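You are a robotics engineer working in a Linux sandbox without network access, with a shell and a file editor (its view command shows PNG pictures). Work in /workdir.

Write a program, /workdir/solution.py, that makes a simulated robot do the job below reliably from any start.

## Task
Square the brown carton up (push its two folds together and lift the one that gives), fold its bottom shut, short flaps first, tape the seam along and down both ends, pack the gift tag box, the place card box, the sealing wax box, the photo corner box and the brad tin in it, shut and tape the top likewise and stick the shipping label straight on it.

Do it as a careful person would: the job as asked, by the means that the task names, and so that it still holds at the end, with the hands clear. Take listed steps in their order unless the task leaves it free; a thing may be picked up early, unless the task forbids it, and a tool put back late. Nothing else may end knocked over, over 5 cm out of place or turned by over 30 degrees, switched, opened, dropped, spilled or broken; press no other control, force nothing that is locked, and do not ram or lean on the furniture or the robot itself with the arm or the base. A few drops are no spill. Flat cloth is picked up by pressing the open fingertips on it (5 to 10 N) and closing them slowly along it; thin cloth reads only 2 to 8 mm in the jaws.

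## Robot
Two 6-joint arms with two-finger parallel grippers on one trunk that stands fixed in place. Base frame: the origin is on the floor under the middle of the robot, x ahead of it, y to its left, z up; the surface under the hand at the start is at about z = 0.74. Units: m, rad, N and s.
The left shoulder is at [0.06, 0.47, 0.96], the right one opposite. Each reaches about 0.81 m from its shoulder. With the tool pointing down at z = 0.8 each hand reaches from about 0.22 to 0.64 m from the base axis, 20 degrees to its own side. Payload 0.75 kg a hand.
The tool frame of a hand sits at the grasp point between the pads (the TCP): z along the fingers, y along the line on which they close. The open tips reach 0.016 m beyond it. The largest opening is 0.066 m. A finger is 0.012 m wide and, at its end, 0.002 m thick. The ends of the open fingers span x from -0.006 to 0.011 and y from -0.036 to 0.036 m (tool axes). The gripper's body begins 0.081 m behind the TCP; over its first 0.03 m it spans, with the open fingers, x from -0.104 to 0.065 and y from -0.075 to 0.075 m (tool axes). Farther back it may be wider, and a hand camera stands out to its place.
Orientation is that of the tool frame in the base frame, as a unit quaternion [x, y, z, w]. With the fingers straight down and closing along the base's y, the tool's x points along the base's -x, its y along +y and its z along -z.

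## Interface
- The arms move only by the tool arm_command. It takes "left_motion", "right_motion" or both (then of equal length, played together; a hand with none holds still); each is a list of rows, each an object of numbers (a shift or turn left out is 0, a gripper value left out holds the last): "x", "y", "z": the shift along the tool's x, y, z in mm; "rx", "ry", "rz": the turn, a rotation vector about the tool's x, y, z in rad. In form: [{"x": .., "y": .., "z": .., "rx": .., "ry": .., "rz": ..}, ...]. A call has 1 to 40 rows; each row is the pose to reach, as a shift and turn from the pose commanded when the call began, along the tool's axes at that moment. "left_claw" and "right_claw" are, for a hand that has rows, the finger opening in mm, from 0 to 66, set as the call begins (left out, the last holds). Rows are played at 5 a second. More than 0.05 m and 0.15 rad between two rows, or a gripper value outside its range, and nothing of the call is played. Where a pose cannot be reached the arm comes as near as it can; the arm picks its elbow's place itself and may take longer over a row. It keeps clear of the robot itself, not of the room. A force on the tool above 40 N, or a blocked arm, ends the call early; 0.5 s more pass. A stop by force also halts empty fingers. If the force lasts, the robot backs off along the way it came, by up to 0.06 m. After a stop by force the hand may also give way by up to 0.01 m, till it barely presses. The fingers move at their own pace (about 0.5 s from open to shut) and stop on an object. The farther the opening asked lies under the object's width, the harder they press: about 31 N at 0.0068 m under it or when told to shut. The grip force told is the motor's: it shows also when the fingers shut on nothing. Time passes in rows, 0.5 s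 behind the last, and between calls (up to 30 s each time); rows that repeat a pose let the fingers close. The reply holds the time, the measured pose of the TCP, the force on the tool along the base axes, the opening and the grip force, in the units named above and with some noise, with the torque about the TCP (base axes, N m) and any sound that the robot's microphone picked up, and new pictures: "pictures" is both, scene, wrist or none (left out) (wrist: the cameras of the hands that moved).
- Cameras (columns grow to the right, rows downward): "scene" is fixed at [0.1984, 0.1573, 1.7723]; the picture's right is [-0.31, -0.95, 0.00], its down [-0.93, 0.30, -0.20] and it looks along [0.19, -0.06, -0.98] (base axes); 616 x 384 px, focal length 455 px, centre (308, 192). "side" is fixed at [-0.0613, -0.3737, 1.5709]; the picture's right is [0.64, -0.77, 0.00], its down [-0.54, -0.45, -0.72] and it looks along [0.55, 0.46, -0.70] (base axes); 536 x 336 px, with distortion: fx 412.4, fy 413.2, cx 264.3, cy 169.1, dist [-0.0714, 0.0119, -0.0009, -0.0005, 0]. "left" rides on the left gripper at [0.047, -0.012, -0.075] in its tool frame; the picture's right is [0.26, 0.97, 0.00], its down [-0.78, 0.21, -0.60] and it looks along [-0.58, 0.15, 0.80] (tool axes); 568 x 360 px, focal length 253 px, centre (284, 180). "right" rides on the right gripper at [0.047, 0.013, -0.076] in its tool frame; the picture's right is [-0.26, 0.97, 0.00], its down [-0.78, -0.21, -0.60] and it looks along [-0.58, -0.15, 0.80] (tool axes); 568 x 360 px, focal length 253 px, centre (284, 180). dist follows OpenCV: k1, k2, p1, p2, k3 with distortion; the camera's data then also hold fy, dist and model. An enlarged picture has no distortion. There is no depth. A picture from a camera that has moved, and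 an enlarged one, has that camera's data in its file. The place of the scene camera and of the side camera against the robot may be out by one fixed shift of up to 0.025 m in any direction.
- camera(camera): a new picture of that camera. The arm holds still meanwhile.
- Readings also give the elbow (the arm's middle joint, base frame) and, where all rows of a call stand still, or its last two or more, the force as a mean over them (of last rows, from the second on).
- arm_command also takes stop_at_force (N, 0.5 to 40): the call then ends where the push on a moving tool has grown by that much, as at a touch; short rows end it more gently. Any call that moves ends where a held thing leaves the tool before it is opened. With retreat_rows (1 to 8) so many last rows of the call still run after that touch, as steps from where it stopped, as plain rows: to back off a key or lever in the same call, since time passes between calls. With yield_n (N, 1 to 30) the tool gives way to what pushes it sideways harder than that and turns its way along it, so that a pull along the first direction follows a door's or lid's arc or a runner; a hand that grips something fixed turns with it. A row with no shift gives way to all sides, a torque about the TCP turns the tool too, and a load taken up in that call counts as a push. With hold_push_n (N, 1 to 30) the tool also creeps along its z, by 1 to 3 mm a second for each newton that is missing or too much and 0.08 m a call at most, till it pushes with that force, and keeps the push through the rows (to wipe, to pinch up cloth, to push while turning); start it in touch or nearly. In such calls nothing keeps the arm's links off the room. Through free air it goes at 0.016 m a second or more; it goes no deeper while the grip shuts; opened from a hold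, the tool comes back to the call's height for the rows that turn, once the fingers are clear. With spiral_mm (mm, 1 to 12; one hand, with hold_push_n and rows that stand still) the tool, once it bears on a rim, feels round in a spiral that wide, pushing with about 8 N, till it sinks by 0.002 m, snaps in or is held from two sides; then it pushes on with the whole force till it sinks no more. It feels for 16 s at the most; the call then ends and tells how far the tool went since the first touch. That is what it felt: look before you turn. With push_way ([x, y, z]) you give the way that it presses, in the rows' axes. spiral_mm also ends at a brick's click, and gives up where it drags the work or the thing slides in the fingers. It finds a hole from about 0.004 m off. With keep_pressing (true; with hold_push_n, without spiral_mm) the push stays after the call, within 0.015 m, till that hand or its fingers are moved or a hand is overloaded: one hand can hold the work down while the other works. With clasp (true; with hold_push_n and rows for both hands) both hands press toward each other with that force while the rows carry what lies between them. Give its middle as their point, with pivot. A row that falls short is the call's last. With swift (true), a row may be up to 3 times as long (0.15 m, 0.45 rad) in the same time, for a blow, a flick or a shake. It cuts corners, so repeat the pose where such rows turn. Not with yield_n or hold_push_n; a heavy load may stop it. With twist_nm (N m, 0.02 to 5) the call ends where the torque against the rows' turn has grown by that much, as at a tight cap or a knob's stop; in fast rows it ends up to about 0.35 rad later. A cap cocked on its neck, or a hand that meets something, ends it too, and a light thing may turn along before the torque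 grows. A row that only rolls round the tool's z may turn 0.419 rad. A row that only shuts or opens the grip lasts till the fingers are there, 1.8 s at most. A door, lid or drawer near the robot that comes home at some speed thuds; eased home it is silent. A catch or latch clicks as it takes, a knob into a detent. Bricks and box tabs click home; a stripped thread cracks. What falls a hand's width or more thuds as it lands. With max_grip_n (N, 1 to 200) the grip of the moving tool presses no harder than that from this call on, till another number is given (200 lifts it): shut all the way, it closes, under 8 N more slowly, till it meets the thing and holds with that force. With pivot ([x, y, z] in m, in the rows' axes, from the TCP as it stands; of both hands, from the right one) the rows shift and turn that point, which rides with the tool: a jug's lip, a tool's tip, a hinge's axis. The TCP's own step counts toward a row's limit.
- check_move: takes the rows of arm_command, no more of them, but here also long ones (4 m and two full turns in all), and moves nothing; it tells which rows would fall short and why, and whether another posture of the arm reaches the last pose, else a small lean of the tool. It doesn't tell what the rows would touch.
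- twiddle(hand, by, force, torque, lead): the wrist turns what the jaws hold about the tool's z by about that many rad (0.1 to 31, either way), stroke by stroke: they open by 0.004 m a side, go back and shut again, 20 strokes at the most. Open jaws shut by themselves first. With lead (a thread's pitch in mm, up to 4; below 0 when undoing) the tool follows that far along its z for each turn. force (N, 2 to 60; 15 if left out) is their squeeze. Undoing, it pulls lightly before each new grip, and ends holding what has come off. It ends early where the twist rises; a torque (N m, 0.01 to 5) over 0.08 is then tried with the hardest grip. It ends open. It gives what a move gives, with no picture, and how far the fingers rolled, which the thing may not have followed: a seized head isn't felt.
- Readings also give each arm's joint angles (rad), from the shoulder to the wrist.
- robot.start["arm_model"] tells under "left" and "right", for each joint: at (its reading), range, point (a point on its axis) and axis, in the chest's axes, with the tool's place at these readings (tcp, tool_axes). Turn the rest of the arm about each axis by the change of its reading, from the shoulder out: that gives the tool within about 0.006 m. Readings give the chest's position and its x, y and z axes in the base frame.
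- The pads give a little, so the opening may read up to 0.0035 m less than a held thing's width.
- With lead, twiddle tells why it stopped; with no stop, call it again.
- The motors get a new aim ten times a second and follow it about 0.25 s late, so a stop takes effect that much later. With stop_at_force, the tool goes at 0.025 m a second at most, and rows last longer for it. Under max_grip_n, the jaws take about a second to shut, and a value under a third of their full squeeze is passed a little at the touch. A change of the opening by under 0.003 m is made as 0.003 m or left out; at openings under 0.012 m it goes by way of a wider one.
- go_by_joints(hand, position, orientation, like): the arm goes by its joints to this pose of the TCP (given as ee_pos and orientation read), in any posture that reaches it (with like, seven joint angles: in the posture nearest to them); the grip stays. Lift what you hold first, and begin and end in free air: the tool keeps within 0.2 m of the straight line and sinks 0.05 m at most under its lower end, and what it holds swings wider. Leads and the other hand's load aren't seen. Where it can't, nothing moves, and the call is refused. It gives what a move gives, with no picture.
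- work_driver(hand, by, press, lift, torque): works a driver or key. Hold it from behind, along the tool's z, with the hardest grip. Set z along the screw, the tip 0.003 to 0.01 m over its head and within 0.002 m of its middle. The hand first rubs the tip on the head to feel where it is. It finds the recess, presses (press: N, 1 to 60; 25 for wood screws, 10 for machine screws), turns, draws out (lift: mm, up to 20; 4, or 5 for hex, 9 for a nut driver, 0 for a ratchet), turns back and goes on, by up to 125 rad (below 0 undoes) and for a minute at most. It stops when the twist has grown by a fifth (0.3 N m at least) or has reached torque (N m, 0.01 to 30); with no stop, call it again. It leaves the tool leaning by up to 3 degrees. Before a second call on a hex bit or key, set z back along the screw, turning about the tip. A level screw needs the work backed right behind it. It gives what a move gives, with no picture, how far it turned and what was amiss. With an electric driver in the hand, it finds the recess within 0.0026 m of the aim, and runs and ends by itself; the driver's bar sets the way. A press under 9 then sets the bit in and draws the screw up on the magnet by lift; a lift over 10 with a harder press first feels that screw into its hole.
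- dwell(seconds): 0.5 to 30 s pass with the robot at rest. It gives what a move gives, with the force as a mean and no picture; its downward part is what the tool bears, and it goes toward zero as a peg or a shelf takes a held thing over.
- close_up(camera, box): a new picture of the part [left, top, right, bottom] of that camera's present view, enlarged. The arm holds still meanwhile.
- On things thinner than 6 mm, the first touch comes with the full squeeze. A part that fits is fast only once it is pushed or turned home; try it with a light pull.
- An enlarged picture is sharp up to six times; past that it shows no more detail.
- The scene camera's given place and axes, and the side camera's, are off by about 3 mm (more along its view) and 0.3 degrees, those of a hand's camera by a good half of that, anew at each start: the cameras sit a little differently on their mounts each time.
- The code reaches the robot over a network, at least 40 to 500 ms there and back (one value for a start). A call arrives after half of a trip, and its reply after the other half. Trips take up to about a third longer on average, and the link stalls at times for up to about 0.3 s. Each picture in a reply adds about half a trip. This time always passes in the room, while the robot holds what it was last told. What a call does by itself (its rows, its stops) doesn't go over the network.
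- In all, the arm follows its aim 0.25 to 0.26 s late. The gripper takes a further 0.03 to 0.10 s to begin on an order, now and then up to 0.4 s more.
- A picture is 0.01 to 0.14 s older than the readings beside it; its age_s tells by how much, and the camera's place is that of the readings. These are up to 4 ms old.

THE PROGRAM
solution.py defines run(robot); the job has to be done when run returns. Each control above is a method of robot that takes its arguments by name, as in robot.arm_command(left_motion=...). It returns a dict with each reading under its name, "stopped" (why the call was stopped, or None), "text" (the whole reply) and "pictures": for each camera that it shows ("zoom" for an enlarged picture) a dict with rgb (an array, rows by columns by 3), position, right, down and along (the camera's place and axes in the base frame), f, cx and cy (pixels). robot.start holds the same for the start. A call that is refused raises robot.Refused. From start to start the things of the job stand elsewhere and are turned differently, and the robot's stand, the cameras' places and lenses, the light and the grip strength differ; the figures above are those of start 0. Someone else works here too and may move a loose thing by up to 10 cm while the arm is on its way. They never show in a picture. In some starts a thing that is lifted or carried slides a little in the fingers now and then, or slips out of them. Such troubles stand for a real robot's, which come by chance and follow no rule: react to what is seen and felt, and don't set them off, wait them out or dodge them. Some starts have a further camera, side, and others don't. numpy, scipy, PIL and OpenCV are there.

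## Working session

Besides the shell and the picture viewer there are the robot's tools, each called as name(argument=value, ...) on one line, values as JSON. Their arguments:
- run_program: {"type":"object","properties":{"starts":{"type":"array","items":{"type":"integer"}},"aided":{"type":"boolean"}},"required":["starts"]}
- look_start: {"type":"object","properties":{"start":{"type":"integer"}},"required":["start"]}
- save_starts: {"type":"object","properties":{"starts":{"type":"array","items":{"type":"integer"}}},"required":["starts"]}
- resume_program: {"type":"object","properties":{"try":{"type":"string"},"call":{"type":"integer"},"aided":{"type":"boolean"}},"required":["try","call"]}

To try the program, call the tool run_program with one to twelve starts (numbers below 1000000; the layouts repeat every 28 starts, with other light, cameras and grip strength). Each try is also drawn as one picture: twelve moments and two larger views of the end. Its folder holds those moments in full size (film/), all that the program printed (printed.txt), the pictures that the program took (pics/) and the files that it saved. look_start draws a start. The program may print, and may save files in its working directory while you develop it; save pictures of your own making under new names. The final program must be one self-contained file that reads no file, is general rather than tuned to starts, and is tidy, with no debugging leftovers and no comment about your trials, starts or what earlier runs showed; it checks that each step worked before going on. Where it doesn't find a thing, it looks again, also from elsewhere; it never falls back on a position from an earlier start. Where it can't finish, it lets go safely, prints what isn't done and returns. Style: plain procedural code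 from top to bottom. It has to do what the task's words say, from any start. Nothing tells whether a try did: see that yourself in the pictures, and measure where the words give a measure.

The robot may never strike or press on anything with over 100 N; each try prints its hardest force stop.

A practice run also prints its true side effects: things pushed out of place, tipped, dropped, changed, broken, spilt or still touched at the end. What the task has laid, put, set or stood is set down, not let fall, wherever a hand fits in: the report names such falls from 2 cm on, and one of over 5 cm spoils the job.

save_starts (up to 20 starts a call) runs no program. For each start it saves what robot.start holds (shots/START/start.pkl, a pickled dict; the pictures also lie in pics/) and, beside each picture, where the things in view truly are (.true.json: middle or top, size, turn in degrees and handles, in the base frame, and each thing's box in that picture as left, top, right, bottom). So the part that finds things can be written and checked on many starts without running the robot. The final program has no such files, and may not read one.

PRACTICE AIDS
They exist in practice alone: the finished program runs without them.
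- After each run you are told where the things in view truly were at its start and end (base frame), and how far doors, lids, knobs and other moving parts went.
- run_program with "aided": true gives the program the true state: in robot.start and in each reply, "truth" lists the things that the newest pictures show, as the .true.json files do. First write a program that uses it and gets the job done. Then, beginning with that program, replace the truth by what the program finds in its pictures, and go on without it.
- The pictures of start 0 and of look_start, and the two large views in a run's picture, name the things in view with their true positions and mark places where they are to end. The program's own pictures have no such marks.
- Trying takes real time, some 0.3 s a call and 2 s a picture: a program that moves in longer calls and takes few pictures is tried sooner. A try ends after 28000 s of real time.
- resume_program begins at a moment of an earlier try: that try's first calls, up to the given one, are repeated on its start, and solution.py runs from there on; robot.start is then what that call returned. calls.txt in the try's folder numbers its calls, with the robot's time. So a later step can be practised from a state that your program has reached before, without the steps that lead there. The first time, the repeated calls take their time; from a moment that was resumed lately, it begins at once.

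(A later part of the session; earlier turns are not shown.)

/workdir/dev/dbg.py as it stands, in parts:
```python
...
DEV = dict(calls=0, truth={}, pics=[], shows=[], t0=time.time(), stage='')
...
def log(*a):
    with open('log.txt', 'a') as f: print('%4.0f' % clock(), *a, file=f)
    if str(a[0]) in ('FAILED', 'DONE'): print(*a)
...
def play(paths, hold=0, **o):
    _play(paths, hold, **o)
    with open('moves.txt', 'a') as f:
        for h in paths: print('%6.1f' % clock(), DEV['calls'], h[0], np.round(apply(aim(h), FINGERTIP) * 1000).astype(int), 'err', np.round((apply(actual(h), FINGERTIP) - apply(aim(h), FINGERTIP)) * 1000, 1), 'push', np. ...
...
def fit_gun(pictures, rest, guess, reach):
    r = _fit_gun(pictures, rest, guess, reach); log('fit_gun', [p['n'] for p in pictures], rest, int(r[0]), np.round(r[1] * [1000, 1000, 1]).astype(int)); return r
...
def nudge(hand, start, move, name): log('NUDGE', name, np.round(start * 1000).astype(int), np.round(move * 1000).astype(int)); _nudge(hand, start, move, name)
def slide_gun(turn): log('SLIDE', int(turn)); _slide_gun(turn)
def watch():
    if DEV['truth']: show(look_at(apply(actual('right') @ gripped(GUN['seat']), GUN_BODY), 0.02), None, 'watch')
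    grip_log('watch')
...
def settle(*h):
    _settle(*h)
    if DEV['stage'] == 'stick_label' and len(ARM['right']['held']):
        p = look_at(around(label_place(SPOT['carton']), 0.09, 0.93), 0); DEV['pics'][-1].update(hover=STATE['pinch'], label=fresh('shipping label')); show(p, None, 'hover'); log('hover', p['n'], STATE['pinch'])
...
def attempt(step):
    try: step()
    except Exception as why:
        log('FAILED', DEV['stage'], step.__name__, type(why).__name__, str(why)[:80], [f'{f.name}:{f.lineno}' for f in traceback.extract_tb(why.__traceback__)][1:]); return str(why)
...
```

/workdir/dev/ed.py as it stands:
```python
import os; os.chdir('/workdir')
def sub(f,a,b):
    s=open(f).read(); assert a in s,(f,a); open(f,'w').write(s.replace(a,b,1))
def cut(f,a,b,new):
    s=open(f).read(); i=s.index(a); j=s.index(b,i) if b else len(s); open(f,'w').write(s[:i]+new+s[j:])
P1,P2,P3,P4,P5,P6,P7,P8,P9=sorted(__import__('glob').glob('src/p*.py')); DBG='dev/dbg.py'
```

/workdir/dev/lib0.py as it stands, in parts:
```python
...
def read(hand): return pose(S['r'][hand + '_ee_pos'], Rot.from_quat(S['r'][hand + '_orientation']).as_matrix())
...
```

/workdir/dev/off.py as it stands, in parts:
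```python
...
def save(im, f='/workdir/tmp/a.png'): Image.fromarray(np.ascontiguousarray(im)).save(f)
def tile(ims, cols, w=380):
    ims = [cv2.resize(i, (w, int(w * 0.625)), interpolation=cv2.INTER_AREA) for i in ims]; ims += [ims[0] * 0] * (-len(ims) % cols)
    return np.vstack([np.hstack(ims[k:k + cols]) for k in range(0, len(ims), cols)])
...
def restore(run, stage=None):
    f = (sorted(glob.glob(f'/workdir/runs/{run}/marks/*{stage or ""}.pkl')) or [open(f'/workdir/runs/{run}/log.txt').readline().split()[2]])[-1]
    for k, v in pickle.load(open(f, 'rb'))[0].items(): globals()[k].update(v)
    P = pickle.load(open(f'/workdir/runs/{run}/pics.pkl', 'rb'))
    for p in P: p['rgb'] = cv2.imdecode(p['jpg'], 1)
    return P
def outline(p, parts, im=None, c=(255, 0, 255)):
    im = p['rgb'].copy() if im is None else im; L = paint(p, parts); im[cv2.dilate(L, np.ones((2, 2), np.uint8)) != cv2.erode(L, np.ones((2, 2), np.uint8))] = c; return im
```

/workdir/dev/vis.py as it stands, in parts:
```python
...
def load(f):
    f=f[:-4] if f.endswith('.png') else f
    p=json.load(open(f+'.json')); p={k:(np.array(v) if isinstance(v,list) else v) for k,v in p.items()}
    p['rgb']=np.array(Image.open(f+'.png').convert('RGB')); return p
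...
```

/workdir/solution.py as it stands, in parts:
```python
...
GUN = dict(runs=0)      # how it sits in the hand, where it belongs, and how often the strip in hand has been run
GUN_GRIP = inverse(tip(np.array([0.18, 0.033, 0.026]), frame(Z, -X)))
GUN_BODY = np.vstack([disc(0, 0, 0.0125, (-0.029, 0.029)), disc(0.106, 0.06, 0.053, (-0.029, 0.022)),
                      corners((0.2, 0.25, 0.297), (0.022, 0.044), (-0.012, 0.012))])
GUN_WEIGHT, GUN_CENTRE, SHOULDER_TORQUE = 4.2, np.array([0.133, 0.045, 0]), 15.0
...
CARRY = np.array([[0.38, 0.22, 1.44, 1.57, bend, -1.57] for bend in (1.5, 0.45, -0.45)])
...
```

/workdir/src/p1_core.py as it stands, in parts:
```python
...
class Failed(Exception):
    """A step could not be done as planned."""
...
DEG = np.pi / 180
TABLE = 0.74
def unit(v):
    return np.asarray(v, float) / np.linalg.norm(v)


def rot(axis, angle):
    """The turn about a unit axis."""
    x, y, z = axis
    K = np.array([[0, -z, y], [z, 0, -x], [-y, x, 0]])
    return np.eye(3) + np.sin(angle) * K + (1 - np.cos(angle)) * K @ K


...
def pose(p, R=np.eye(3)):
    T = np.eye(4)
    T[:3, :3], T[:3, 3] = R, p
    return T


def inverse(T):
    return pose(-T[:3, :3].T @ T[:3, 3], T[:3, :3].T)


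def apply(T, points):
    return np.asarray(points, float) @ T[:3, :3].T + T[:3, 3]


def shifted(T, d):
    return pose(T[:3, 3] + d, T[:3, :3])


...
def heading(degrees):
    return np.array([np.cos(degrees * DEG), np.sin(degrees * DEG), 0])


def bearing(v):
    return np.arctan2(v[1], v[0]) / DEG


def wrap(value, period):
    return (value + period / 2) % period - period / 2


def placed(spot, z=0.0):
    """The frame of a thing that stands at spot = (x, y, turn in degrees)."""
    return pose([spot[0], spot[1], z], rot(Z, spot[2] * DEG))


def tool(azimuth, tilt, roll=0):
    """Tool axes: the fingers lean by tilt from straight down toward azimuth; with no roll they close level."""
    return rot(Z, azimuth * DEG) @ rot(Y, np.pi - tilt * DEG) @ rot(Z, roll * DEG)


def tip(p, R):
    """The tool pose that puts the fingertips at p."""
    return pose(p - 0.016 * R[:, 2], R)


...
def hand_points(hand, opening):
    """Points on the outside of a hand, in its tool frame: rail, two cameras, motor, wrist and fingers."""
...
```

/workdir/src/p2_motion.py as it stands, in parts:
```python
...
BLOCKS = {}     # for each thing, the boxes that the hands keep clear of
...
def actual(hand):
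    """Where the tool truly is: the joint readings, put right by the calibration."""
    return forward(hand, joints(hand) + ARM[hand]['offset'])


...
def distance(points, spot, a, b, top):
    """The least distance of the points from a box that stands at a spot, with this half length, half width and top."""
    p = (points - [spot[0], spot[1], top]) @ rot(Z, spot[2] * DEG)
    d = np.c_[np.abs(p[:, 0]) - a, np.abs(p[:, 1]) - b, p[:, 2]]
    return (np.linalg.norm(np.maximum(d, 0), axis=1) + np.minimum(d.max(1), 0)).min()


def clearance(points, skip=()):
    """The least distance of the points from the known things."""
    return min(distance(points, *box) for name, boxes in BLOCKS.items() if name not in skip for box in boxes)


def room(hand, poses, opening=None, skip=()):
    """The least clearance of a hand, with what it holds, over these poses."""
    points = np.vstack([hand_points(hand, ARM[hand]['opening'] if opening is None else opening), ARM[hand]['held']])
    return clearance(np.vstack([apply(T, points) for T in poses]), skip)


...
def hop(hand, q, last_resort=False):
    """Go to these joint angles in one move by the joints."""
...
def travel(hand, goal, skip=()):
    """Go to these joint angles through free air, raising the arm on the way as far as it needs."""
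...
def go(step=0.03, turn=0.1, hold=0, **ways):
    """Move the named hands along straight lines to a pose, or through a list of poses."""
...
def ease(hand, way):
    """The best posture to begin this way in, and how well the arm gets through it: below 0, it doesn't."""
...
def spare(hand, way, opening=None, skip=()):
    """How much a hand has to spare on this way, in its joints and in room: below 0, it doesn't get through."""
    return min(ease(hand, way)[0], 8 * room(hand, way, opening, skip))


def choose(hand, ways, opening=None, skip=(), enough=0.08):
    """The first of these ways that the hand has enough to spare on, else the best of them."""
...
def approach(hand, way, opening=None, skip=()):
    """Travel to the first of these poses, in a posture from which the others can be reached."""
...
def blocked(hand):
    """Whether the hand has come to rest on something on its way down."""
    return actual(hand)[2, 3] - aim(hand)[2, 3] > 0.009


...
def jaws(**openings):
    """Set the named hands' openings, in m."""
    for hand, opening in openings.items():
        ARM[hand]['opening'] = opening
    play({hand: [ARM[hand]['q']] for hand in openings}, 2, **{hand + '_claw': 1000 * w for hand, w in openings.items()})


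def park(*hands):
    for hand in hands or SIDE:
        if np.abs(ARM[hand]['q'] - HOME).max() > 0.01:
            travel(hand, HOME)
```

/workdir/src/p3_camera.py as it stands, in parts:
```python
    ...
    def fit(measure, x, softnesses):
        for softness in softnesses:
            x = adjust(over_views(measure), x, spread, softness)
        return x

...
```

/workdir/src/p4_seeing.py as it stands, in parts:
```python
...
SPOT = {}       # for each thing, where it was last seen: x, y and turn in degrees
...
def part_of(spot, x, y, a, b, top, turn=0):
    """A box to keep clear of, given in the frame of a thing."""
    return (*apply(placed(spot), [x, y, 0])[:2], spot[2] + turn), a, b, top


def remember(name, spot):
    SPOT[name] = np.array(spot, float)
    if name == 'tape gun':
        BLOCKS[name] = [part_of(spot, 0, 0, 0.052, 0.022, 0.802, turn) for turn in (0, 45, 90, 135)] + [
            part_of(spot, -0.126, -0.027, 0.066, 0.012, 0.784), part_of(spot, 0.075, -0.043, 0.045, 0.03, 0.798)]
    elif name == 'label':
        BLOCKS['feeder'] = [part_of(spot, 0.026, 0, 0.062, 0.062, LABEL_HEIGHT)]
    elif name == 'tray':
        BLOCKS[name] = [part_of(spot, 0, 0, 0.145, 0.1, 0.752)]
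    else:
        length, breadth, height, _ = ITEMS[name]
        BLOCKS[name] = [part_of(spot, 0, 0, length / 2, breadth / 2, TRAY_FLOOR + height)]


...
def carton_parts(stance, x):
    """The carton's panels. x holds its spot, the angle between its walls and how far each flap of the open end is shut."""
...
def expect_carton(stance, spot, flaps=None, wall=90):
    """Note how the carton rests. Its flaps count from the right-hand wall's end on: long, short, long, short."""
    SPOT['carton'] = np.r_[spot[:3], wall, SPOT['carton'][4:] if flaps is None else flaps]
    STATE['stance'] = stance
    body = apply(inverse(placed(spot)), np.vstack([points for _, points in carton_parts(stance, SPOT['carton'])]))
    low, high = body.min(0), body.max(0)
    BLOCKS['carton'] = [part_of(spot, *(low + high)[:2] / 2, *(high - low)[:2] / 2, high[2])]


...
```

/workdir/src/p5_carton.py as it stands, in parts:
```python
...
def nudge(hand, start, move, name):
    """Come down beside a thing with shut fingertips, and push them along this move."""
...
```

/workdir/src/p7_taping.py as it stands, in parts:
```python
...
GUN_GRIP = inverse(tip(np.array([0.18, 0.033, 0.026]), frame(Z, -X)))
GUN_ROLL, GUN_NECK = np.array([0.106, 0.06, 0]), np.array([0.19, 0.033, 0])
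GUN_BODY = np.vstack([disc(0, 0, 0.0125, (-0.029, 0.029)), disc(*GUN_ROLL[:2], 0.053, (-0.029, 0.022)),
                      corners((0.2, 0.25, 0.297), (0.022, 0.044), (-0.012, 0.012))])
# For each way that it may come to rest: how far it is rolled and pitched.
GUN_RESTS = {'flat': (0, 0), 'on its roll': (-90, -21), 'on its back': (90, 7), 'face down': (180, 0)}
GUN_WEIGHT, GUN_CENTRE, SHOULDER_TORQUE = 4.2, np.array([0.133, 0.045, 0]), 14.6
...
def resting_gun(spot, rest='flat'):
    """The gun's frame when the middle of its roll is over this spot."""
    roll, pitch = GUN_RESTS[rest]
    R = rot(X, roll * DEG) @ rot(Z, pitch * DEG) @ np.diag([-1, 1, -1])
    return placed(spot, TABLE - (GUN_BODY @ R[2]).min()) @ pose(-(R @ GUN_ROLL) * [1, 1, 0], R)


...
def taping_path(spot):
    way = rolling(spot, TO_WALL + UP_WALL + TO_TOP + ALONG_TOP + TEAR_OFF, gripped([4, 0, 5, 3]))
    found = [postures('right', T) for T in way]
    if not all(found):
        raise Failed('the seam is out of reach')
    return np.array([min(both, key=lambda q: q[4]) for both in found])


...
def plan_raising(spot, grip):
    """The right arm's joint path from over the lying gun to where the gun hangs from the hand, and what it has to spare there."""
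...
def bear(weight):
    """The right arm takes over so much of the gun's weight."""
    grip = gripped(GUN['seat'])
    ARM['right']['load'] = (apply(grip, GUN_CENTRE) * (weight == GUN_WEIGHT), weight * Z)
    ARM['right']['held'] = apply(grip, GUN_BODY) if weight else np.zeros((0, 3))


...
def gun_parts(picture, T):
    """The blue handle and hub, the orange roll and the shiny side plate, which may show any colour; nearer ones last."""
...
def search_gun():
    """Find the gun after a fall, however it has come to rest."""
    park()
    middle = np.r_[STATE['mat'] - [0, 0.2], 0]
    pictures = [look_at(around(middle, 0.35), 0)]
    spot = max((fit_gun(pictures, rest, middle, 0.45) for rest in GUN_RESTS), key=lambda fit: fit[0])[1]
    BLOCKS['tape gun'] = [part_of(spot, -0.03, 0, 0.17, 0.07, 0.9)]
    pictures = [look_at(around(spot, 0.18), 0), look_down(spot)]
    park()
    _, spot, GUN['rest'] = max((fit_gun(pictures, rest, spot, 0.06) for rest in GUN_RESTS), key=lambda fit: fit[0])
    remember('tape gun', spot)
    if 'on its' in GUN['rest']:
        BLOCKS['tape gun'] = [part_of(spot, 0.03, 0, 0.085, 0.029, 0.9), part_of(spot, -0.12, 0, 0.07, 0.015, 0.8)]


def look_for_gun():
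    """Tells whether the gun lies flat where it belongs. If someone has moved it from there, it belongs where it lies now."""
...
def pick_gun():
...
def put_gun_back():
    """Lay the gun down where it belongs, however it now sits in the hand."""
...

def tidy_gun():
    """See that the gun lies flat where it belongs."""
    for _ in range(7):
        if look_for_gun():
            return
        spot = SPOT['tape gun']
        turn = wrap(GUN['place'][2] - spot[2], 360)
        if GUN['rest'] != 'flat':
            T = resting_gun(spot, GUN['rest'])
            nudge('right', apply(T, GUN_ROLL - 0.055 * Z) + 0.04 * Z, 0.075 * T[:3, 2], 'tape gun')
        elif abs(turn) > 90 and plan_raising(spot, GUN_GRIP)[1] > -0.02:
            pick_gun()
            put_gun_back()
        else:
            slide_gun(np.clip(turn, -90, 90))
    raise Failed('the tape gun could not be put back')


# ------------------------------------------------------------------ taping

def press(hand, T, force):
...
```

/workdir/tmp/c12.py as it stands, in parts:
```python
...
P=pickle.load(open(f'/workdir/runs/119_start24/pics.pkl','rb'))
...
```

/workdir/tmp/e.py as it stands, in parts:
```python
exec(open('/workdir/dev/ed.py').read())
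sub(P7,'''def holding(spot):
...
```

View /workdir/tmp/a.png

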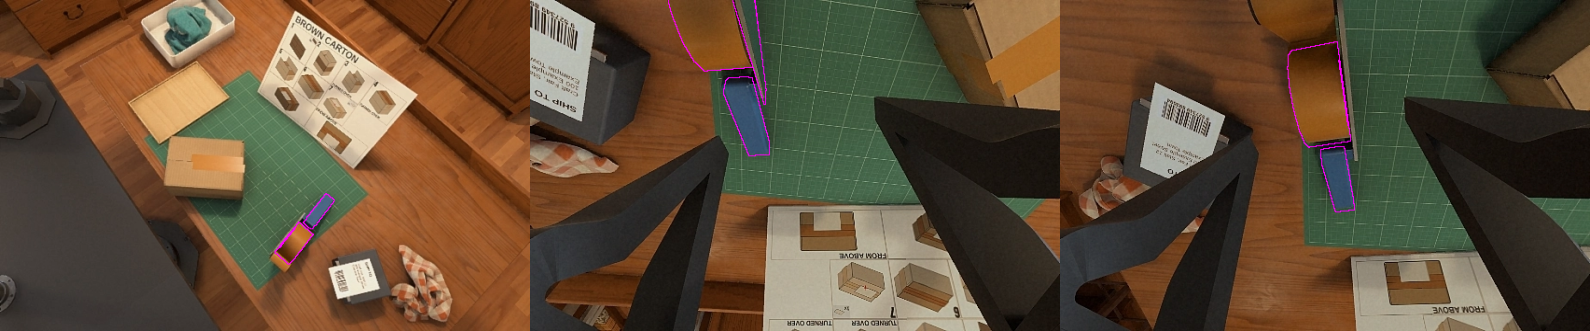

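```bash
cd /workdir; cat > tmp/extra.py <<'E'
def experiment():
    DEV['stage'] = 'drop'
    tidy_gun()
    for stage in STAGES:
        (over, down, *up, away), _ = plan_raising(SPOT['tape gun'], GUN_GRIP)
        pick_gun()
        if stage in ('away', 'mid', 'c0', 'half'):
            hop('right', CARRY[1]); hop('right', CARRY[0])
            if stage == 'mid': hop('right', (CARRY[0] + away[-1]) / 2)
            if stage in ('away', 'half'): hop('right', away[-1])
            if stage == 'half': play({'right': away[::-1]}); play({'right': np.vstack(up[9:])[::-1]})
        if stage in ('tape', 'midtape'):
            q = taping_path(SPOT['carton'])[0]
            travel('right', q if stage == 'tape' else (q * 2 + CARRY[2]) / 3)
        log('DROP', stage, np.round(apply(actual('right') @ GUN_GRIP, GUN_CENTRE) * 1000).astype(int))
        jaws(right=0.03); jaws(right=0); bear(0)
        attempt(let_go)
        for _ in range(3):
            if not attempt(tidy_gun): break
            attempt(let_go)
        else: return
        t = DEV['truth'].get('blue tape gun'); log('TIDY', t['centre'], t['yaw'])
    log('DONE')
STAGES = 'away mid half tape midtape c0 c2'.split()
E
./mk; ./mc 128_start56 | head -8; ./mc 128_start81 | head -6
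```

```text
look_round:43 square_up:43 stand_on_top:116 fold_shut:135 lay_strip:188 turn_round:273 lay_strip2:309 stand_upright:398 pack:448 fold_shut2:546 lay_strip3:603 turn_round2:687 lay_strip4:733
look_round:43 square_up:43 stand_on_top:91 fold_shut:109 lay_strip:179 turn_round:406 lay_strip2:430 stand_upright:624 pack:672 fold_shut2:839 lay_strip3:885
```

resume_program(try="128_start56", call=188, aided=true)

```text
start 56: the program ran to its end; ended at 659 s after 156 calls; force stops 3, the hardest at 40 N; side effects: order tape gun is still touched; picture: runs/129_start56/film.png
truly, at the start (base frame, m): gift tag box middle [0.537, 0.411, 0.759], turned -97.0 degrees; brown carton inside top [0.349, 0.089, 0.818], turned -76.0 degrees; place card box middle [0.531, 0.321, 0.76], turned -91.0 degrees; sealing wax box middle [0.402, 0.42, 0.757], turned -91.0 degrees; photo corner box middle [0.421, 0.329, 0.758], turned -97.0 degrees; brad tin middle [0.341, 0.334, 0.756], turned -94.0 degrees; shipping label middle [0.472, -0.36, 0.815], turned -111.0 degrees; order tray middle [0.449, 0.372, 0.745], turned -94.0 degrees; brown carton back bottom flap middle [0.344, -0.067, 0.751], turned to 0.0 degrees (shut 90.0, open 0.0); brown carton front bottom flap middle [0.306, 0.078, 0.742], turned to 0.0 degrees (shut 90.0, open 0.0); brown carton back wall middle [0.427, -0.046, 0.751], turned to 178.0 degrees (shut 90.0, open 0.0); brown carton left bottom flap middle [0.301, 0.113, 0.748], turned to 0.0 degrees (shut 90.0, open 0.0); brown carton left wall middle [0.381, 0.134, 0.748], turned to 2.0 degrees (shut 90.0, open 0.0); brown carton back top flap middle [0.511, -0.024, 0.751], turned to 0.0 degrees (shut 90.0, open 0.0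); brown carton front top flap middle [0.474, 0.121, 0.742], turned to 0.0 degrees (shut 90.0, open 0.0); blue tape gun middle [0.456, -0.211, 0.769], turned -1.0 degrees
truly, at the end (base frame, m): brown carton middle [0.316, -0.06, 0.864], turned -41.0 degrees; gift tag box middle [0.537, 0.411, 0.759], turned -97.0 degrees; brown carton inside top [0.367, -0.002, 0.906], turned -41.0 degrees; place card box middle [0.531, 0.321, 0.76], turned -91.0 degrees; sealing wax box middle [0.402, 0.42, 0.757], turned -91.0 degrees; photo corner box middle [0.421, 0.329, 0.758], turned -97.0 degrees; brad tin middle [0.341, 0.334, 0.756], turned -94.0 degrees; shipping label middle [0.472, -0.36, 0.815], turned -111.0 degrees
truly, parts that move: brown carton back bottom flap turns from 90 (shut) to 0 (open) degrees: 0 at the start, -1.5 to 90.5 on the way, 46.1 at the end; brown carton front bottom flap turns from 90 (shut) to 0 (open) degrees: 0 at the start, -1.5 to 90.4 on the way, 46.1 at the end; brown carton back wall turns from 90 (shut) to 0 (open) degrees: 178 at the start, 60.9 to 178 on the way, 92.6 at the end; brown carton left bottom flap turns from 90 (shut) to 0 (open) degrees: 0 at the start, 0 to 161.4 on the way, 94.8 at the end; brown carton left wall turns from 90 (shut) to 0 (open) degrees: 2 at the start, 2 to 119.1 on the way, 87.4 at the end; brown carton back top flap turns from 90 (shut) to 0 (open) degrees: 0 at the start, -0.8 to 1.6 on the way, 1.6 at the end; brown carton front top flap turns from 90 (shut) to 0 (open) degrees: 0 at the start, -0.3 to 2.6 on the way, 1.1 at the end; brown carton left top flap turns from 90 (shut) to 0 (open) degrees: 0 at the start, 0 to 1.4 on the way, 0.9 at the end
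FAILED drop tidy_gun Failed stopped in row 10 (right hand): the force on the tool passed its limit at 40 N ( ['tidy_gun:1897', 'nudge:2384', 'nudge:1194', 'go:445', 'play:2361', 'play:403', 'carry_on:416']
FAILED drop tidy_gun Failed stopped in row 10 (right hand): the force on the tool passed its limit at 40 N ( ['tidy_gun:1897', 'nudge:2384', 'nudge:1194', 'go:445', 'play:2361', 'play:403', 'carry_on:416']
FAILED drop tidy_gun Failed stopped in row 10 (right hand): the force on the tool passed its limit at 40 N ( ['tidy_gun:1897', 'nudge:2384', 'nudge:1194', 'go:445', 'play:2361', 'play:403', 'carry_on:416']
```

```bash
cd /workdir; cat > lq <<'E'
#!/bin/bash
# compact log of gun recovery
awk '/fit_gun/{ if ($0 ~ /\[[0-9]+, [0-9]+\]/) {s=$0; sub(/.*\] (flat|on|face)/,"",s); t=$0; sub(/^ *[0-9]+ fit_gun /,"",t); if ($0 ~ / flat /) printf "%s %s", $1, t; else {sub(/\[[0-9, ]+\] /,"",t); printf " | %s", t}; if ($0 ~ /face down/) print ""}; next} /DROP|NUDGE|SLIDE|TIDY|STOP|FAILED|SHORT|REFUSED|heard|DONE/{print substr($0,1,150)}' runs/$1/log.txt | tr -s ' '
E
chmod +x lq; ./lq 129_start56 | head -50
```

```text
 397 DROP away [ 376 -232 952]
419 [10, 11] flat -503 [ 353 -357 -106] | on its roll 11825 [ 307 -333 -117] | on its back 7161 [ 312 -335 -116] | face down 3007 [ 299 -351 -106]
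 419 NUDGE tape gun [ 356 -358 834] [-67 34 0]
448 [15, 16] flat 596 [ 308 -337 -118] | on its roll 14051 [ 264 -306 -129] | on its back 8554 [ 276 -316 -125] | face down 4222 [ 255 -318 -119]
 448 NUDGE tape gun [ 306 -341 834] [-58 48 0]
476 [20, 21] flat 169 [ 273 -316 -129] | on its roll 13640 [ 235 -278 -140] | on its back 8761 [ 240 -280 -139] | face down 3769 [ 227 -286 -129]
 476 NUDGE tape gun [ 271 -320 834] [-49 57 0]
505 [25, 26] flat -1860 [ 311 -295 -101] | on its roll 10884 [ 264 -266 -112] | on its back 7214 [ 269 -273 -110] | face down 2916 [ 305 -296 -84]
 505 NUDGE tape gun [ 315 -287 834] [-69 29 0]
537 [30, 31] flat -156 [ 252 -272 -117] | on its roll 12741 [ 223 -243 -122] | on its back 9522 [ 226 -249 -121] | face down 4247 [ 260 -277 -92]
 537 NUDGE tape gun [ 270 -272 834] [-64 40 0]
569 [35, 36] flat -1204 [ 232 -244 -104] | on its roll 9763 [ 207 -229 -104] | on its back 8206 [ 206 -234 -104] | face down 3556 [ 174 -237 -106]
 569 NUDGE tape gun [ 260 -242 834] [-73 18 0]
 582 STOP arm_command stopped in row 10 (right hand): the force on the tool passed its limit at 4 l [ 262 702 1014] F[0 0 0] r [ 226 -229 846] F[-1 
 583 FAILED drop tidy_gun Failed stopped in row 10 (right hand): the force on the tool passed its limit at 40 N ( ['tidy_gun:1897', 'nudge:2384', 'nud
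604 [40, 41] flat 3494 [ 234 -240 -101] | on its roll 10804 [ 201 -227 -105] | on its back 9727 [ 206 -231 -103] | face down 5151 [ 233 -244 -81]
 604 NUDGE tape gun [ 254 -241 834] [-72 19 0]
 616 STOP arm_command stopped in row 10 (right hand): the force on the tool passed its limit at 4 l [ 262 702 1014] F[0 0 0] r [ 226 -220 850] F[ 1 
 618 FAILED drop tidy_gun Failed stopped in row 10 (right hand): the force on the tool passed its limit at 40 N ( ['tidy_gun:1897', 'nudge:2384', 'nud
640 [45, 46] flat 4543 [ 233 -230 -92] | on its roll 12316 [ 201 -226 -94] | on its back 11363 [ 202 -228 -94] | face down 5186 [ 231 -244 -72]
 640 NUDGE tape gun [ 256 -230 834] [-75 6 0]
 651 STOP arm_command stopped in row 10 (right hand): the force on the tool passed its limit at 4 l [ 262 702 1014] F[0 0 0] r [ 222 -219 853] F[-3 
 652 FAILED drop tidy_gun Failed stopped in row 10 (right hand): the force on the tool passed its limit at 40 N ( ['tidy_gun:1897', 'nudge:2384', 'nud
```

```bash
cd /workdir; python3 - <<'E'
exec(open('/workdir/dev/ed.py').read())
sub(P7,"GUN_ROLL, GUN_NECK = np.array([0.106, 0.06, 0]), np.array([0.19, 0.033, 0])","GUN_ROLL = np.array([0.106, 0.06, 0])")
sub(P7,"""# For each way that it may come to rest: how far it is rolled and pitched.
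GUN_RESTS = {'flat': (0, 0), 'on its roll': (-90, -21), 'on its back': (90, 7), 'face down': (180, 0)}""",
"""# For each way that it may come to rest: how far it is rolled and pitched, and the roll that tips it into the next better one.
GUN_RESTS = {'flat': (0, 0, 0), 'on its roll': (-90, -21, 50), 'on its back': (90, 7, -50), 'face down': (180, 0, -75)}""")
sub(P7,"roll, pitch = GUN_RESTS[rest]","roll, pitch, _ = GUN_RESTS[rest]")
cut(P7,"def slide_gun(turn):","def tidy_gun():",'''def handle_of(spot, rest):
    """Where the fingertips take the handle of the resting gun from above."""
    p = apply(resting_gun(spot, rest), [0.19 if rest == 'flat' else 0.22, 0.033, 0])
    return np.r_[p[:2], max(p[2] - 0.02, TABLE + 0.006)]


def handling_ways(moves):
    """Ways to take the resting gun by its handle, make these moves with it and leave it."""
    ways = []
    for tilt in 0, 25, -25:
        for flip in 0, 180:
            way = [T @ tip(handle_of(SPOT['tape gun'], GUN['rest']), tool(SPOT['tape gun'][2] + flip, tilt)) for T in moves]
            way = [shifted(T, max(0, 0.003 - room('right', [T], 0.05, BLOCKS.keys() - {'table'})) * Z) for T in way]
            out = way[-1] @ pose(-0.05 * Z)
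            ways.append([shifted(way[0], 0.09 * Z)] + way + [out, shifted(out, 0.1 * Z)])
    return ways


def handle_gun(way):
    approach('right', way, 0.05)
    go(0.02, right=way[1])
    settle('right')
    if blocked('right'):
        raise Failed('something is in the way beside the tape gun')
    jaws(right=0)
    go(0.01, 0.06, right=way[2:-2])
    jaws(right=0.05)
    go(0.015, right=way[-2:])
    park('right')


def slide_gun(turn):
    """Draw the gun along the table toward its place, turning it by as much of this as there is room for."""
    spot, rest, skip = SPOT['tape gun'], GUN['rest'], ('table', 'tape gun')
    start, body, options = handle_of(spot, rest), apply(resting_gun(spot, rest), GUN_BODY), []
    for turned, pace in [(turn * part, pace) for part in (1, 0.5) for pace in (0.4, 1, 2.5)] + [(0, 1)]:
        shift = (handle_of(GUN['place'], 'flat') - start + 0.0008 * GUN_RESTS[rest][2] * heading(spot[2] + turned + 90)) * [1, 1, 0]
        moves = [pose(start + t * shift, rot(Z, turned * t ** pace * DEG)) @ pose(-start) for t in np.linspace(0, 1, 7)]
        free = min(clearance(apply(T, body), skip) for T in moves[2:])
        way = choose('right', handling_ways(moves), 0.05, skip, 0.04)
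        options.append((min(spare('right', way, 0.05, skip), 8 * free + 0.04, 0.04) + 0.0005 * abs(turned), way, moves[-1]))
    _, way, move = max(options, key=lambda option: option[0])
    if ease('right', way)[0] < -0.03:
        toward = unit(np.r_[GUN['place'][:2] - spot[:2], 0])
        return nudge('right', np.r_[spot[:2], 0.76] - 0.08 * toward, 0.1 * toward, 'tape gun')
    handle_gun(way)
    moved = move @ placed(spot)
    remember('tape gun', np.r_[moved[:2, 3], bearing(moved[:3, 0])])


def roll_gun():
    """Roll the gun over by its handle until it tips."""
    spot, roll = SPOT['tape gun'], GUN_RESTS[GUN['rest']][2]
    pivot = np.r_[handle_of(spot, GUN['rest'])[:2], TABLE] - 0.02 * np.sign(roll) * heading(spot[2] + 90)
    moves = [pose(pivot, rot(heading(spot[2]), t * roll * DEG)) @ pose(-pivot) for t in np.linspace(0, 1, 6)]
    handle_gun(choose('right', handling_ways(moves), 0.05, ('table', 'tape gun'), 0.04))


''')
cut(P7,"def tidy_gun():","# ------------------------------------------------------------------ taping",'''def tidy_gun():
    """See that the gun lies flat where it belongs."""
    slid = False
    for _ in range(8):
        if look_for_gun():
            return
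        turn = wrap(GUN['place'][2] - SPOT['tape gun'][2], 360)
        if GUN['rest'] != 'flat' and slid:
            roll_gun()
            slid = False
        elif GUN['rest'] == 'flat' and abs(turn) > 90 and plan_raising(SPOT['tape gun'], GUN_GRIP)[1] > -0.02:
            pick_gun()
            put_gun_back()
        else:
            slide_gun(np.clip(turn, -90, 90))
            slid = True
    raise Failed('the tape gun could not be put back')


''')
s=open(DBG).read()
s=s.replace("def watch():","""_roll_gun = roll_gun
def roll_gun(): log('SLIDE roll'); _roll_gun()
def watch():""")
open(DBG,'w').write(s)
E
./mk
```

```text
(no output)
```

resume_program(try="128_start56", call=188, aided=true)

```text
start 56: the program ran to its end; ended at 500 s after 81 calls; force stops 3, the hardest at 49 N; side effects: none; picture: runs/130_start56/film.png
truly, at the start (base frame, m): gift tag box middle [0.537, 0.411, 0.759], turned -97.0 degrees; brown carton inside top [0.349, 0.089, 0.818], turned -76.0 degrees; place card box middle [0.531, 0.321, 0.76], turned -91.0 degrees; sealing wax box middle [0.402, 0.42, 0.757], turned -91.0 degrees; photo corner box middle [0.421, 0.329, 0.758], turned -97.0 degrees; brad tin middle [0.341, 0.334, 0.756], turned -94.0 degrees; shipping label middle [0.472, -0.36, 0.815], turned -111.0 degrees; order tray middle [0.449, 0.372, 0.745], turned -94.0 degrees; brown carton back bottom flap middle [0.344, -0.067, 0.751], turned to 0.0 degrees (shut 90.0, open 0.0); brown carton front bottom flap middle [0.306, 0.078, 0.742], turned to 0.0 degrees (shut 90.0, open 0.0); brown carton back wall middle [0.427, -0.046, 0.751], turned to 178.0 degrees (shut 90.0, open 0.0); brown carton left bottom flap middle [0.301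, 0.113, 0.748], turned to 0.0 degrees (shut 90.0, open 0.0); brown carton left wall middle [0.381, 0.134, 0.748], turned to 2.0 degrees (shut 90.0, open 0.0); brown carton back top flap middle [0.511, -0.024, 0.751], turned to 0.0 degrees (shut 90.0, open 0.0); brown carton front top flap middle [0.474, 0.121, 0.742], turned to 0.0 degrees (shut 90.0, open 0.0); blue tape gun middle [0.456, -0.211, 0.769], turned -1.0 degrees
truly, at the end (base frame, m): brown carton middle [0.316, -0.06, 0.864], turned -41.0 degrees; gift tag box middle [0.537, 0.411, 0.759], turned -97.0 degrees; brown carton inside top [0.367, -0.002, 0.906], turned -41.0 degrees; place card box middle [0.531, 0.321, 0.76], turned -91.0 degrees; sealing wax box middle [0.402, 0.42, 0.757], turned -91.0 degrees; photo corner box middle [0.421, 0.329, 0.758], turned -97.0 degrees; brad tin middle [0.341, 0.334, 0.756], turned -94.0 degrees; shipping label middle [0.472, -0.36, 0.815], turned -111.0 degrees; blue tape gun middle [0.297, -0.31, 0.789], turned -101.0 degrees
truly, parts that move: brown carton back bottom flap turns from 90 (shut) to 0 (open) degrees: 0 at the start, 0 to 46.1 on the way, 46.1 at the end; brown carton front bottom flap turns from 90 (shut) to 0 (open) degrees: 0 at the start, 0 to 46.1 on the way, 46.1 at the end; brown carton back wall turns from 90 (shut) to 0 (open) degrees: 178 at the start, 92.6 to 178 on the way, 92.6 at the end; brown carton left bottom flap turns from 90 (shut) to 0 (open) degrees: 0 at the start, 0 to 94.8 on the way, 94.8 at the end; brown carton left wall turns from 90 (shut) to 0 (open) degrees: 2 at the start, 2 to 87.4 on the way, 87.4 at the end; brown carton back top flap turns from 90 (shut) to 0 (open) degrees: 0 at the start, 0 to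 0 on the way, 0 at the end; brown carton front top flap turns from 90 (shut) to 0 (open) degrees: 0 at the start, 0 to 1.1 on the way, 1.1 at the end; brown carton right wall turns from 90 (shut) to 0 (open) degrees: 87.4 at the start, 87.4 to 87.4 on the way, 87.4 at the end
FAILED drop tidy_gun Failed stopped in row 5 (right hand): the force on the tool passed its limit at 49 N (t ['tidy_gun:1932', 'slide_gun:2416', 'slide_gun:1905', 'handle_gun:1880', 'go:445', 'play:2392', 'play:403', 'carry_on:416']
FAILED drop tidy_gun Failed stopped in row 5 (right hand): the force on the tool passed its limit at 45 N (t ['tidy_gun:1932', 'slide_gun:2416', 'slide_gun:1905', 'handle_gun:1880', 'go:445', 'play:2392', 'play:403', 'carry_on:416']
FAILED drop tidy_gun Failed stopped in row 5 (right hand): the force on the tool passed its limit at 44 N (t ['tidy_gun:1932', 'slide_gun:2416', 'slide_gun:1905', 'handle_gun:1880', 'go:445', 'play:2392', 'play:403', 'carry_on:416']
```

```bash
cd /workdir; ./lq 130_start56 | head -60
```

```text
 398 DROP away [ 375 -232 952]
421 [10, 11] flat -2095 [ 332 -353 -95] | on its roll 9577 [ 288 -342 -101] | on its back 6562 [ 294 -346 -100] | face down 574 [ 264 -357 -100]
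 421 SLIDE 90
 430 STOP arm_command stopped in row 5 (right hand): the force on the tool passed its limit at 49 l [ 262 702 1015] F[-4 -3 -4] r [ 316 -222 782] F[
 431 FAILED drop tidy_gun Failed stopped in row 5 (right hand): the force on the tool passed its limit at 49 N (t ['tidy_gun:1932', 'slide_gun:2416', 
451 [15, 16] flat -1984 [ 331 -355 -94] | on its roll 9584 [ 287 -343 -101] | on its back 6591 [ 294 -349 -99] | face down 2353 [ 328 -400 -72]
 451 SLIDE 90
 460 STOP arm_command stopped in row 5 (right hand): the force on the tool passed its limit at 45 l [ 262 702 1015] F[0 1 0] r [ 315 -221 782] F[0 2
 461 FAILED drop tidy_gun Failed stopped in row 5 (right hand): the force on the tool passed its limit at 45 N (t ['tidy_gun:1932', 'slide_gun:2416', 
481 [20, 21] flat -2027 [ 332 -356 -94] | on its roll 9406 [ 287 -344 -100] | on its back 6551 [ 294 -349 -99] | face down 2327 [ 329 -402 -71]
 481 SLIDE 90
 490 STOP arm_command stopped in row 5 (right hand): the force on the tool passed its limit at 44 l [ 262 702 1015] F[0 0 1] r [ 315 -220 783] F[-1 
 491 FAILED drop tidy_gun Failed stopped in row 5 (right hand): the force on the tool passed its limit at 44 N (t ['tidy_gun:1932', 'slide_gun:2416', 
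```

```bash
cd /workdir; grep -A3 "^ 42[0-9]" runs/130_start56/moves.txt | cut -c1-110 | head -8; cat > tmp/t1.py <<'E'
exec(open('/workdir/dev/off.py').read())
restore('128_start56','lay_strip'); P=pickle.load(open('/workdir/runs/130_start56/pics.pkl','rb'))
for p in P: p['rgb']=cv2.imdecode(p['jpg'],1)
GUN.update(place=SPOT['tape gun'].copy(),rest='on its roll'); spot=SPOT['tape gun']=np.array([0.288,-0.342,-101])
BLOCKS['tape gun'] = [part_of(spot, 0.03, 0, 0.085, 0.029, 0.9), part_of(spot, -0.12, 0, 0.07, 0.015, 0.8)]
def handle_gun(way):
    print(np.round(way[1],2), ease('right',way))
    for n in BLOCKS: print(n,[int(1000*min(distance(apply(T,hand_points('right',0.05)),*b) for b in BLOCKS[n])) for T in way])
t=time.time(); slide_gun(90); print(time.time()-t, SPOT['tape gun'])
save(tile([outline(P[i],gun_parts(P[i],resting_gun(spot,'on its roll'))) for i in (10,11)],2,600))
E
python3 tmp/t1.py
```

```text
 427.6 229 r [ 311 -229  848] err [-1.3 -0.8 -3.2] push [0. 0. 0.] F [3. 1. 4.] w49.7
 432.3 232 r [ 316 -222  782] err [0.2 0.2 0.4] push [0. 0. 0.] F [ 0. -0. -4.] w65.8
 434.2 233 r [ 316 -222  922] err [2.  0.9 2.4] push [0. 0. 0.] F [ 1.  2. -7.] w65.8
 447.9 242 r [ 271 -353  970] err [-0.8 -1.2 -1.2] push [0. 0. 0.] F [ 1. -0.  2.] w65.8
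[[-0.17 -0.98  0.08  0.31]
 [-0.89  0.19  0.41 -0.23]
 [-0.42  0.   -0.91  0.77]
 [ 0.    0.    0.    1.  ]] (np.float64(0.1731789272946135), array([ 0.581 ,  0.0173,  2.3478,  0.6278,  0.5428, -1.3044]))
table [104, 14, 14, 14, 14, 14, 14, 14, 59, 159]
trunk [100, 55, 104, 135, 159, 175, 189, 204, 245, 262]
tape gun [-4, -26, -22, -5, 15, 35, 53, 71, 92, 120]
feeder [125, 75, 61, 37, 28, 24, 33, 23, 52, 113]
place card box [548, 515, 501, 477, 458, 443, 431, 419, 432, 467]
gift tag box [634, 605, 595, 571, 553, 538, 525, 514, 523, 551]
sealing wax box [623, 593, 585, 576, 559, 545, 533, 522, 535, 566]
photo corner box [542, 510, 501, 481, 463, 449, 437, 426, 441, 478]
brad tin [530, 499, 492, 487, 471, 459, 450, 442, 462, 498]
tray [504, 478, 472, 466, 452, 439, 429, 420, 440, 480]
leaflet [271, 249, 200, 178, 164, 143, 123, 109, 100, 128]
carton [85, 68, 55, 31, 18, 14, 9, 12, 23, 31]
0.6050865650177002 [  0.5239  -0.2095 -11.    ]
```

View /workdir/tmp/a.png

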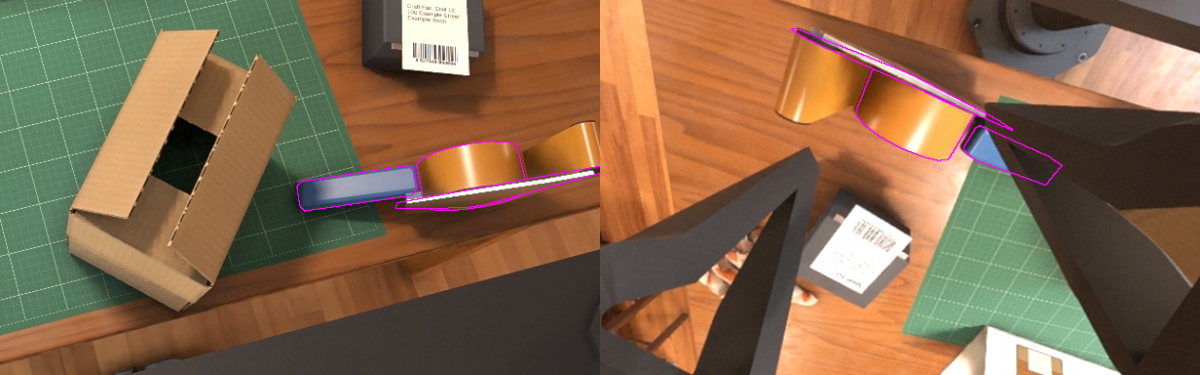

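```bash
cd /workdir; python3 - <<'E'
exec(open('/workdir/dev/ed.py').read())
sub(P4,'''def remember(name, spot):''','''def bounding(spot, points):
    """The box round these points that is lined up with a spot."""
    points = apply(inverse(placed(spot)), points)
    low, high = points.min(0), points.max(0)
    return part_of(spot, *(low + high)[:2] / 2, *(high - low)[:2] / 2, high[2])


def remember(name, spot):''')
sub(P4,'''            part_of(spot, -0.126, -0.027, 0.066, 0.012, 0.784), part_of(spot, 0.075, -0.043, 0.045, 0.03, 0.798)]''',
'''            part_of(spot, 0.075, -0.043, 0.045, 0.03, 0.798), part_of(spot, -0.126, -0.027, 0.066, 0.012, 0.784)]''')
sub(P4,'''    body = apply(inverse(placed(spot)), np.vstack([points for _, points in carton_parts(stance, SPOT['carton'])]))
    low, high = body.min(0), body.max(0)
    BLOCKS['carton'] = [part_of(spot, *(low + high)[:2] / 2, *(high - low)[:2] / 2, high[2])]
''','''    BLOCKS['carton'] = [bounding(spot, np.vstack([points for _, points in carton_parts(stance, SPOT['carton'])]))]
''')
sub(P7,'''    _, spot, GUN['rest'] = max((fit_gun(pictures, rest, spot, 0.06) for rest in GUN_RESTS), key=lambda fit: fit[0])
    remember('tape gun', spot)
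    if 'on its' in GUN['rest']:
        BLOCKS['tape gun'] = [part_of(spot, 0.03, 0, 0.085, 0.029, 0.9), part_of(spot, -0.12, 0, 0.07, 0.015, 0.8)]
''','''    _, spot, GUN['rest'] = max((fit_gun(pictures, rest, spot, 0.06) for rest in GUN_RESTS), key=lambda fit: fit[0])
    remember('tape gun', spot)
    if GUN['rest'] != 'flat':
        BLOCKS['tape gun'] = [bounding(spot, part) for part in np.split(apply(resting_gun(spot, GUN['rest']), GUN_BODY), (32, 64))]
''')
sub(P7,'''            out = way[-1] @ pose(-0.05 * Z)
            ways.append([shifted(way[0], 0.09 * Z)] + way + [out, shifted(out, 0.1 * Z)])
''','''            out, hand = way[-1] @ pose(-0.05 * Z), apply(way[0], hand_points('right', 0.05))
            if min(distance(hand, *box) for box in BLOCKS['tape gun'][:-1]) > 0.003:
                ways.append([shifted(way[0], 0.09 * Z)] + way + [out, shifted(out, 0.1 * Z)])
''')
E
cat > tmp/t1.py <<'E'
exec(open('/workdir/dev/off.py').read())
restore('128_start56','lay_strip')
for rest in GUN_RESTS:
    GUN['rest']=rest; spot=SPOT['tape gun']; remember('tape gun',spot)
    if rest!='flat': BLOCKS['tape gun'] = [bounding(spot, part) for part in np.split(apply(resting_gun(spot, GUN['rest']), GUN_BODY), (32, 64))]
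    print(rest,[(t,f,int(1000*min(distance(apply(tip(handle_of(spot,rest),tool(spot[2]+f,t)),hand_points('right',0.05)),*b) for b in BLOCKS['tape gun'][:-1]))) for t in (0,25,-25) for f in (0,180)])
E
python3 tmp/t1.py; ./mk
```

```text
flat [(0, 0, 10), (0, 180, 9), (25, 0, 28), (25, 180, -8), (-25, 0, -8), (-25, 180, 24)]
on its roll [(0, 0, 25), (0, 180, 1), (25, 0, 59), (25, 180, -23), (-25, 0, -21), (-25, 180, 43)]
on its back [(0, 0, 6), (0, 180, -4), (25, 0, 40), (25, 180, -16), (-25, 0, -22), (-25, 180, 35)]
face down [(0, 0, 39), (0, 180, 39), (25, 0, 57), (25, 180, 6), (-25, 0, 10), (-25, 180, 53)]
```

resume_program(try="128_start56", call=188, aided=true)

```text
start 56: the program crashed; ended at 607 s after 129 calls; force stops 1, the hardest at 41 N; side effects: order tape gun is still touched; picture: runs/131_start56/film.png
truly, at the start (base frame, m): gift tag box middle [0.537, 0.411, 0.759], turned -97.0 degrees; brown carton inside top [0.349, 0.089, 0.818], turned -76.0 degrees; place card box middle [0.531, 0.321, 0.76], turned -91.0 degrees; sealing wax box middle [0.402, 0.42, 0.757], turned -91.0 degrees; photo corner box middle [0.421, 0.329, 0.758], turned -97.0 degrees; brad tin middle [0.341, 0.334, 0.756], turned -94.0 degrees; shipping label middle [0.472, -0.36, 0.815], turned -111.0 degrees; order tray middle [0.449, 0.372, 0.745], turned -94.0 degrees; brown carton back bottom flap middle [0.344, -0.067, 0.751], turned to 0.0 degrees (shut 90.0, open 0.0); brown carton front bottom flap middle [0.306, 0.078, 0.742], turned to 0.0 degrees (shut 90.0, open 0.0); brown carton back wall middle [0.427, -0.046, 0.751], turned to 178.0 degrees (shut 90.0, open 0.0); brown carton left bottom flap middle [0.301, 0.113, 0.748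], turned to 0.0 degrees (shut 90.0, open 0.0); brown carton left wall middle [0.381, 0.134, 0.748], turned to 2.0 degrees (shut 90.0, open 0.0); brown carton back top flap middle [0.511, -0.024, 0.751], turned to 0.0 degrees (shut 90.0, open 0.0); brown carton front top flap middle [0.474, 0.121, 0.742], turned to 0.0 degrees (shut 90.0, open 0.0); blue tape gun middle [0.456, -0.211, 0.769], turned -1.0 degrees
truly, at the end (base frame, m): brown carton middle [0.329, -0.046, 0.863], turned -41.0 degrees; gift tag box middle [0.537, 0.411, 0.759], turned -97.0 degrees; brown carton inside top [0.379, 0.012, 0.906], turned -41.0 degrees; place card box middle [0.531, 0.321, 0.76], turned -91.0 degrees; sealing wax box middle [0.402, 0.42, 0.757], turned -91.0 degrees; photo corner box middle [0.421, 0.329, 0.758], turned -97.0 degrees; brad tin middle [0.341, 0.334, 0.756], turned -94.0 degrees; shipping label middle [0.493, -0.354, 0.815], turned -121.0 degrees; blue tape gun middle [0.375, -0.225, 0.941], turned -58.0 degrees; brown carton front bottom flap middle [0.347, -0.026, 0.938], turned to 46.0 degrees (shut 90.0, open 0.0); brown carton right bottom flap middle [0.438, -0.038, 0.904], turned to 96.1 degrees (shut 90.0, open 0.0); brown carton right wall middle [0.466, -0.063, 0.863], turned to 87.4 degrees (shut 90.0, open 0.0); brown carton front top flap middle [0.324, -0.051, 0.777], turned to -11.0 degrees (shut 90.0, open 0.0); brown carton back bottom flap middle [0.416, 0.044, 0.938], turned to 46.0 degrees (shut 90.0, open 0.0); brown carton left bottom flap middle [0.325, 0.057, 0.905], turned to 94.8 degrees (shut 90.0, open 0.0); label feeder middle [0.515, -0.367, 0.777], turned -121.0 degrees
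truly, parts that move: brown carton back bottom flap turns from 90 (shut) to 0 (open) degrees: 0 at the start, 0 to 46.1 on the way, 46 at the end; brown carton front bottom flap turns from 90 (shut) to 0 (open) degrees: 0 at the start, 0 to 46.1 on the way, 46 at the end; brown carton back wall turns from 90 (shut) to 0 (open) degrees: 178 at the start, 92.6 to 178 on the way, 92.6 at the end; brown carton left bottom flap turns from 90 (shut) to 0 (open) degrees: 0 at the start, 0 to 94.8 on the way, 94.8 at the end; brown carton left wall turns from 90 (shut) to 0 (open) degrees: 2 at the start, 2 to 87.4 on the way, 87.4 at the end; brown carton back top flap turns from 90 (shut) to 0 (open) degrees: 0 at the start, 0 to 0.9 on the way, 0.9 at the end; brown carton front top flap turns from 90 (shut) to 0 (open) degrees: 0 at the start, -13.3 to 1.1 on the way, -11 at the end; brown carton right wall turns from 90 (shut) to 0 (open) degrees: 87.4 at the start, 87.4 to 87.4 on the way, 87.4 at the end
FAILED drop tidy_gun Failed stopped in row 22 (right hand): the arm was blocked; the commanded pose is now t ['tidy_gun:1938', 'slide_gun:2422', 'slide_gun:1911', 'handle_gun:1891', 'go:445', 'play:2398', 'play:403', 'carry_on:416']
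FAILED drop tidy_gun Failed stopped in row 5 (right hand): the force on the tool passed its limit at 41 N (t ['tidy_gun:1938', 'slide_gun:2422', 'slide_gun:1911', 'handle_gun:1886', 'go:445', 'play:2398', 'play:403', 'carry_on:416']
Traceback (most recent call last):
  File "solution.py", line 2458, in run
    if 'experiment' in globals(): return experiment()
                                         ~~~~~~~~~~^^
  File "solution.py", line 2479, in experiment
    pick_gun()
    ~~~~~~~~^^
  File "solution.py", line 1833, in pick_gun
    check_grip()
    ~~~~~~~~~~^^
  File "solution.py", line 1757, in check_grip
    raise Failed('the tape gun has slid in the hand')
<run_path>.Failed: the tape gun has slid in the hand
```

```bash
cd /workdir; ./lq 131_start56 | head -60
```

```text
 397 DROP away [ 375 -232 952]
420 [10, 11] flat -1702 [ 341 -336 -90] | on its roll 9735 [ 294 -325 -98] | on its back 6788 [ 300 -332 -97] | face down 1087 [ 268 -343 -98]
 420 SLIDE 90
 439 STOP arm_command stopped in row 22 (right hand): the arm was blocked; the commanded pose is l [ 262 702 1014] F[-3 -4 -4] r [ 341 -195 754] F[
 440 FAILED drop tidy_gun Failed stopped in row 22 (right hand): the arm was blocked; the commanded pose is now t ['tidy_gun:1938', 'slide_gun:2422', 
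458 [15, 16] flat 149 [ 454 -286 -49] | on its roll 13706 [ 413 -284 -51] | on its back 12584 [ 417 -287 -50] | face down 4283 [ 466 -302 -30]
 458 SLIDE 48
 468 STOP arm_command stopped in row 5 (right hand): the force on the tool passed its limit at 41 l [ 262 702 1014] F[0 0 0] r [ 357 -171 824] F[-1 
 469 FAILED drop tidy_gun Failed stopped in row 5 (right hand): the force on the tool passed its limit at 41 N (t ['tidy_gun:1938', 'slide_gun:2422', 
489 [20, 21] flat 349 [ 442 -284 -52] | on its roll 13444 [ 414 -284 -50] | on its back 12483 [ 415 -285 -50] | face down 4929 [ 445 -290 -32]
 489 SLIDE 48
525 [25, 26] flat 1399 [ 530 -189 -12] | on its roll 15712 [ 521 -194 -3] | on its back 10866 [ 524 -193 -1] | face down 3958 [ 532 -250 -14]
 525 SLIDE roll
 539 SHORT right hand out of reach, approached as far as the arm can: row 7 (row 7: the arm can't take that pose from thi
 553 SLIDE 13
 572 TIDY [0.459, -0.213, 0.769] -3.0
```

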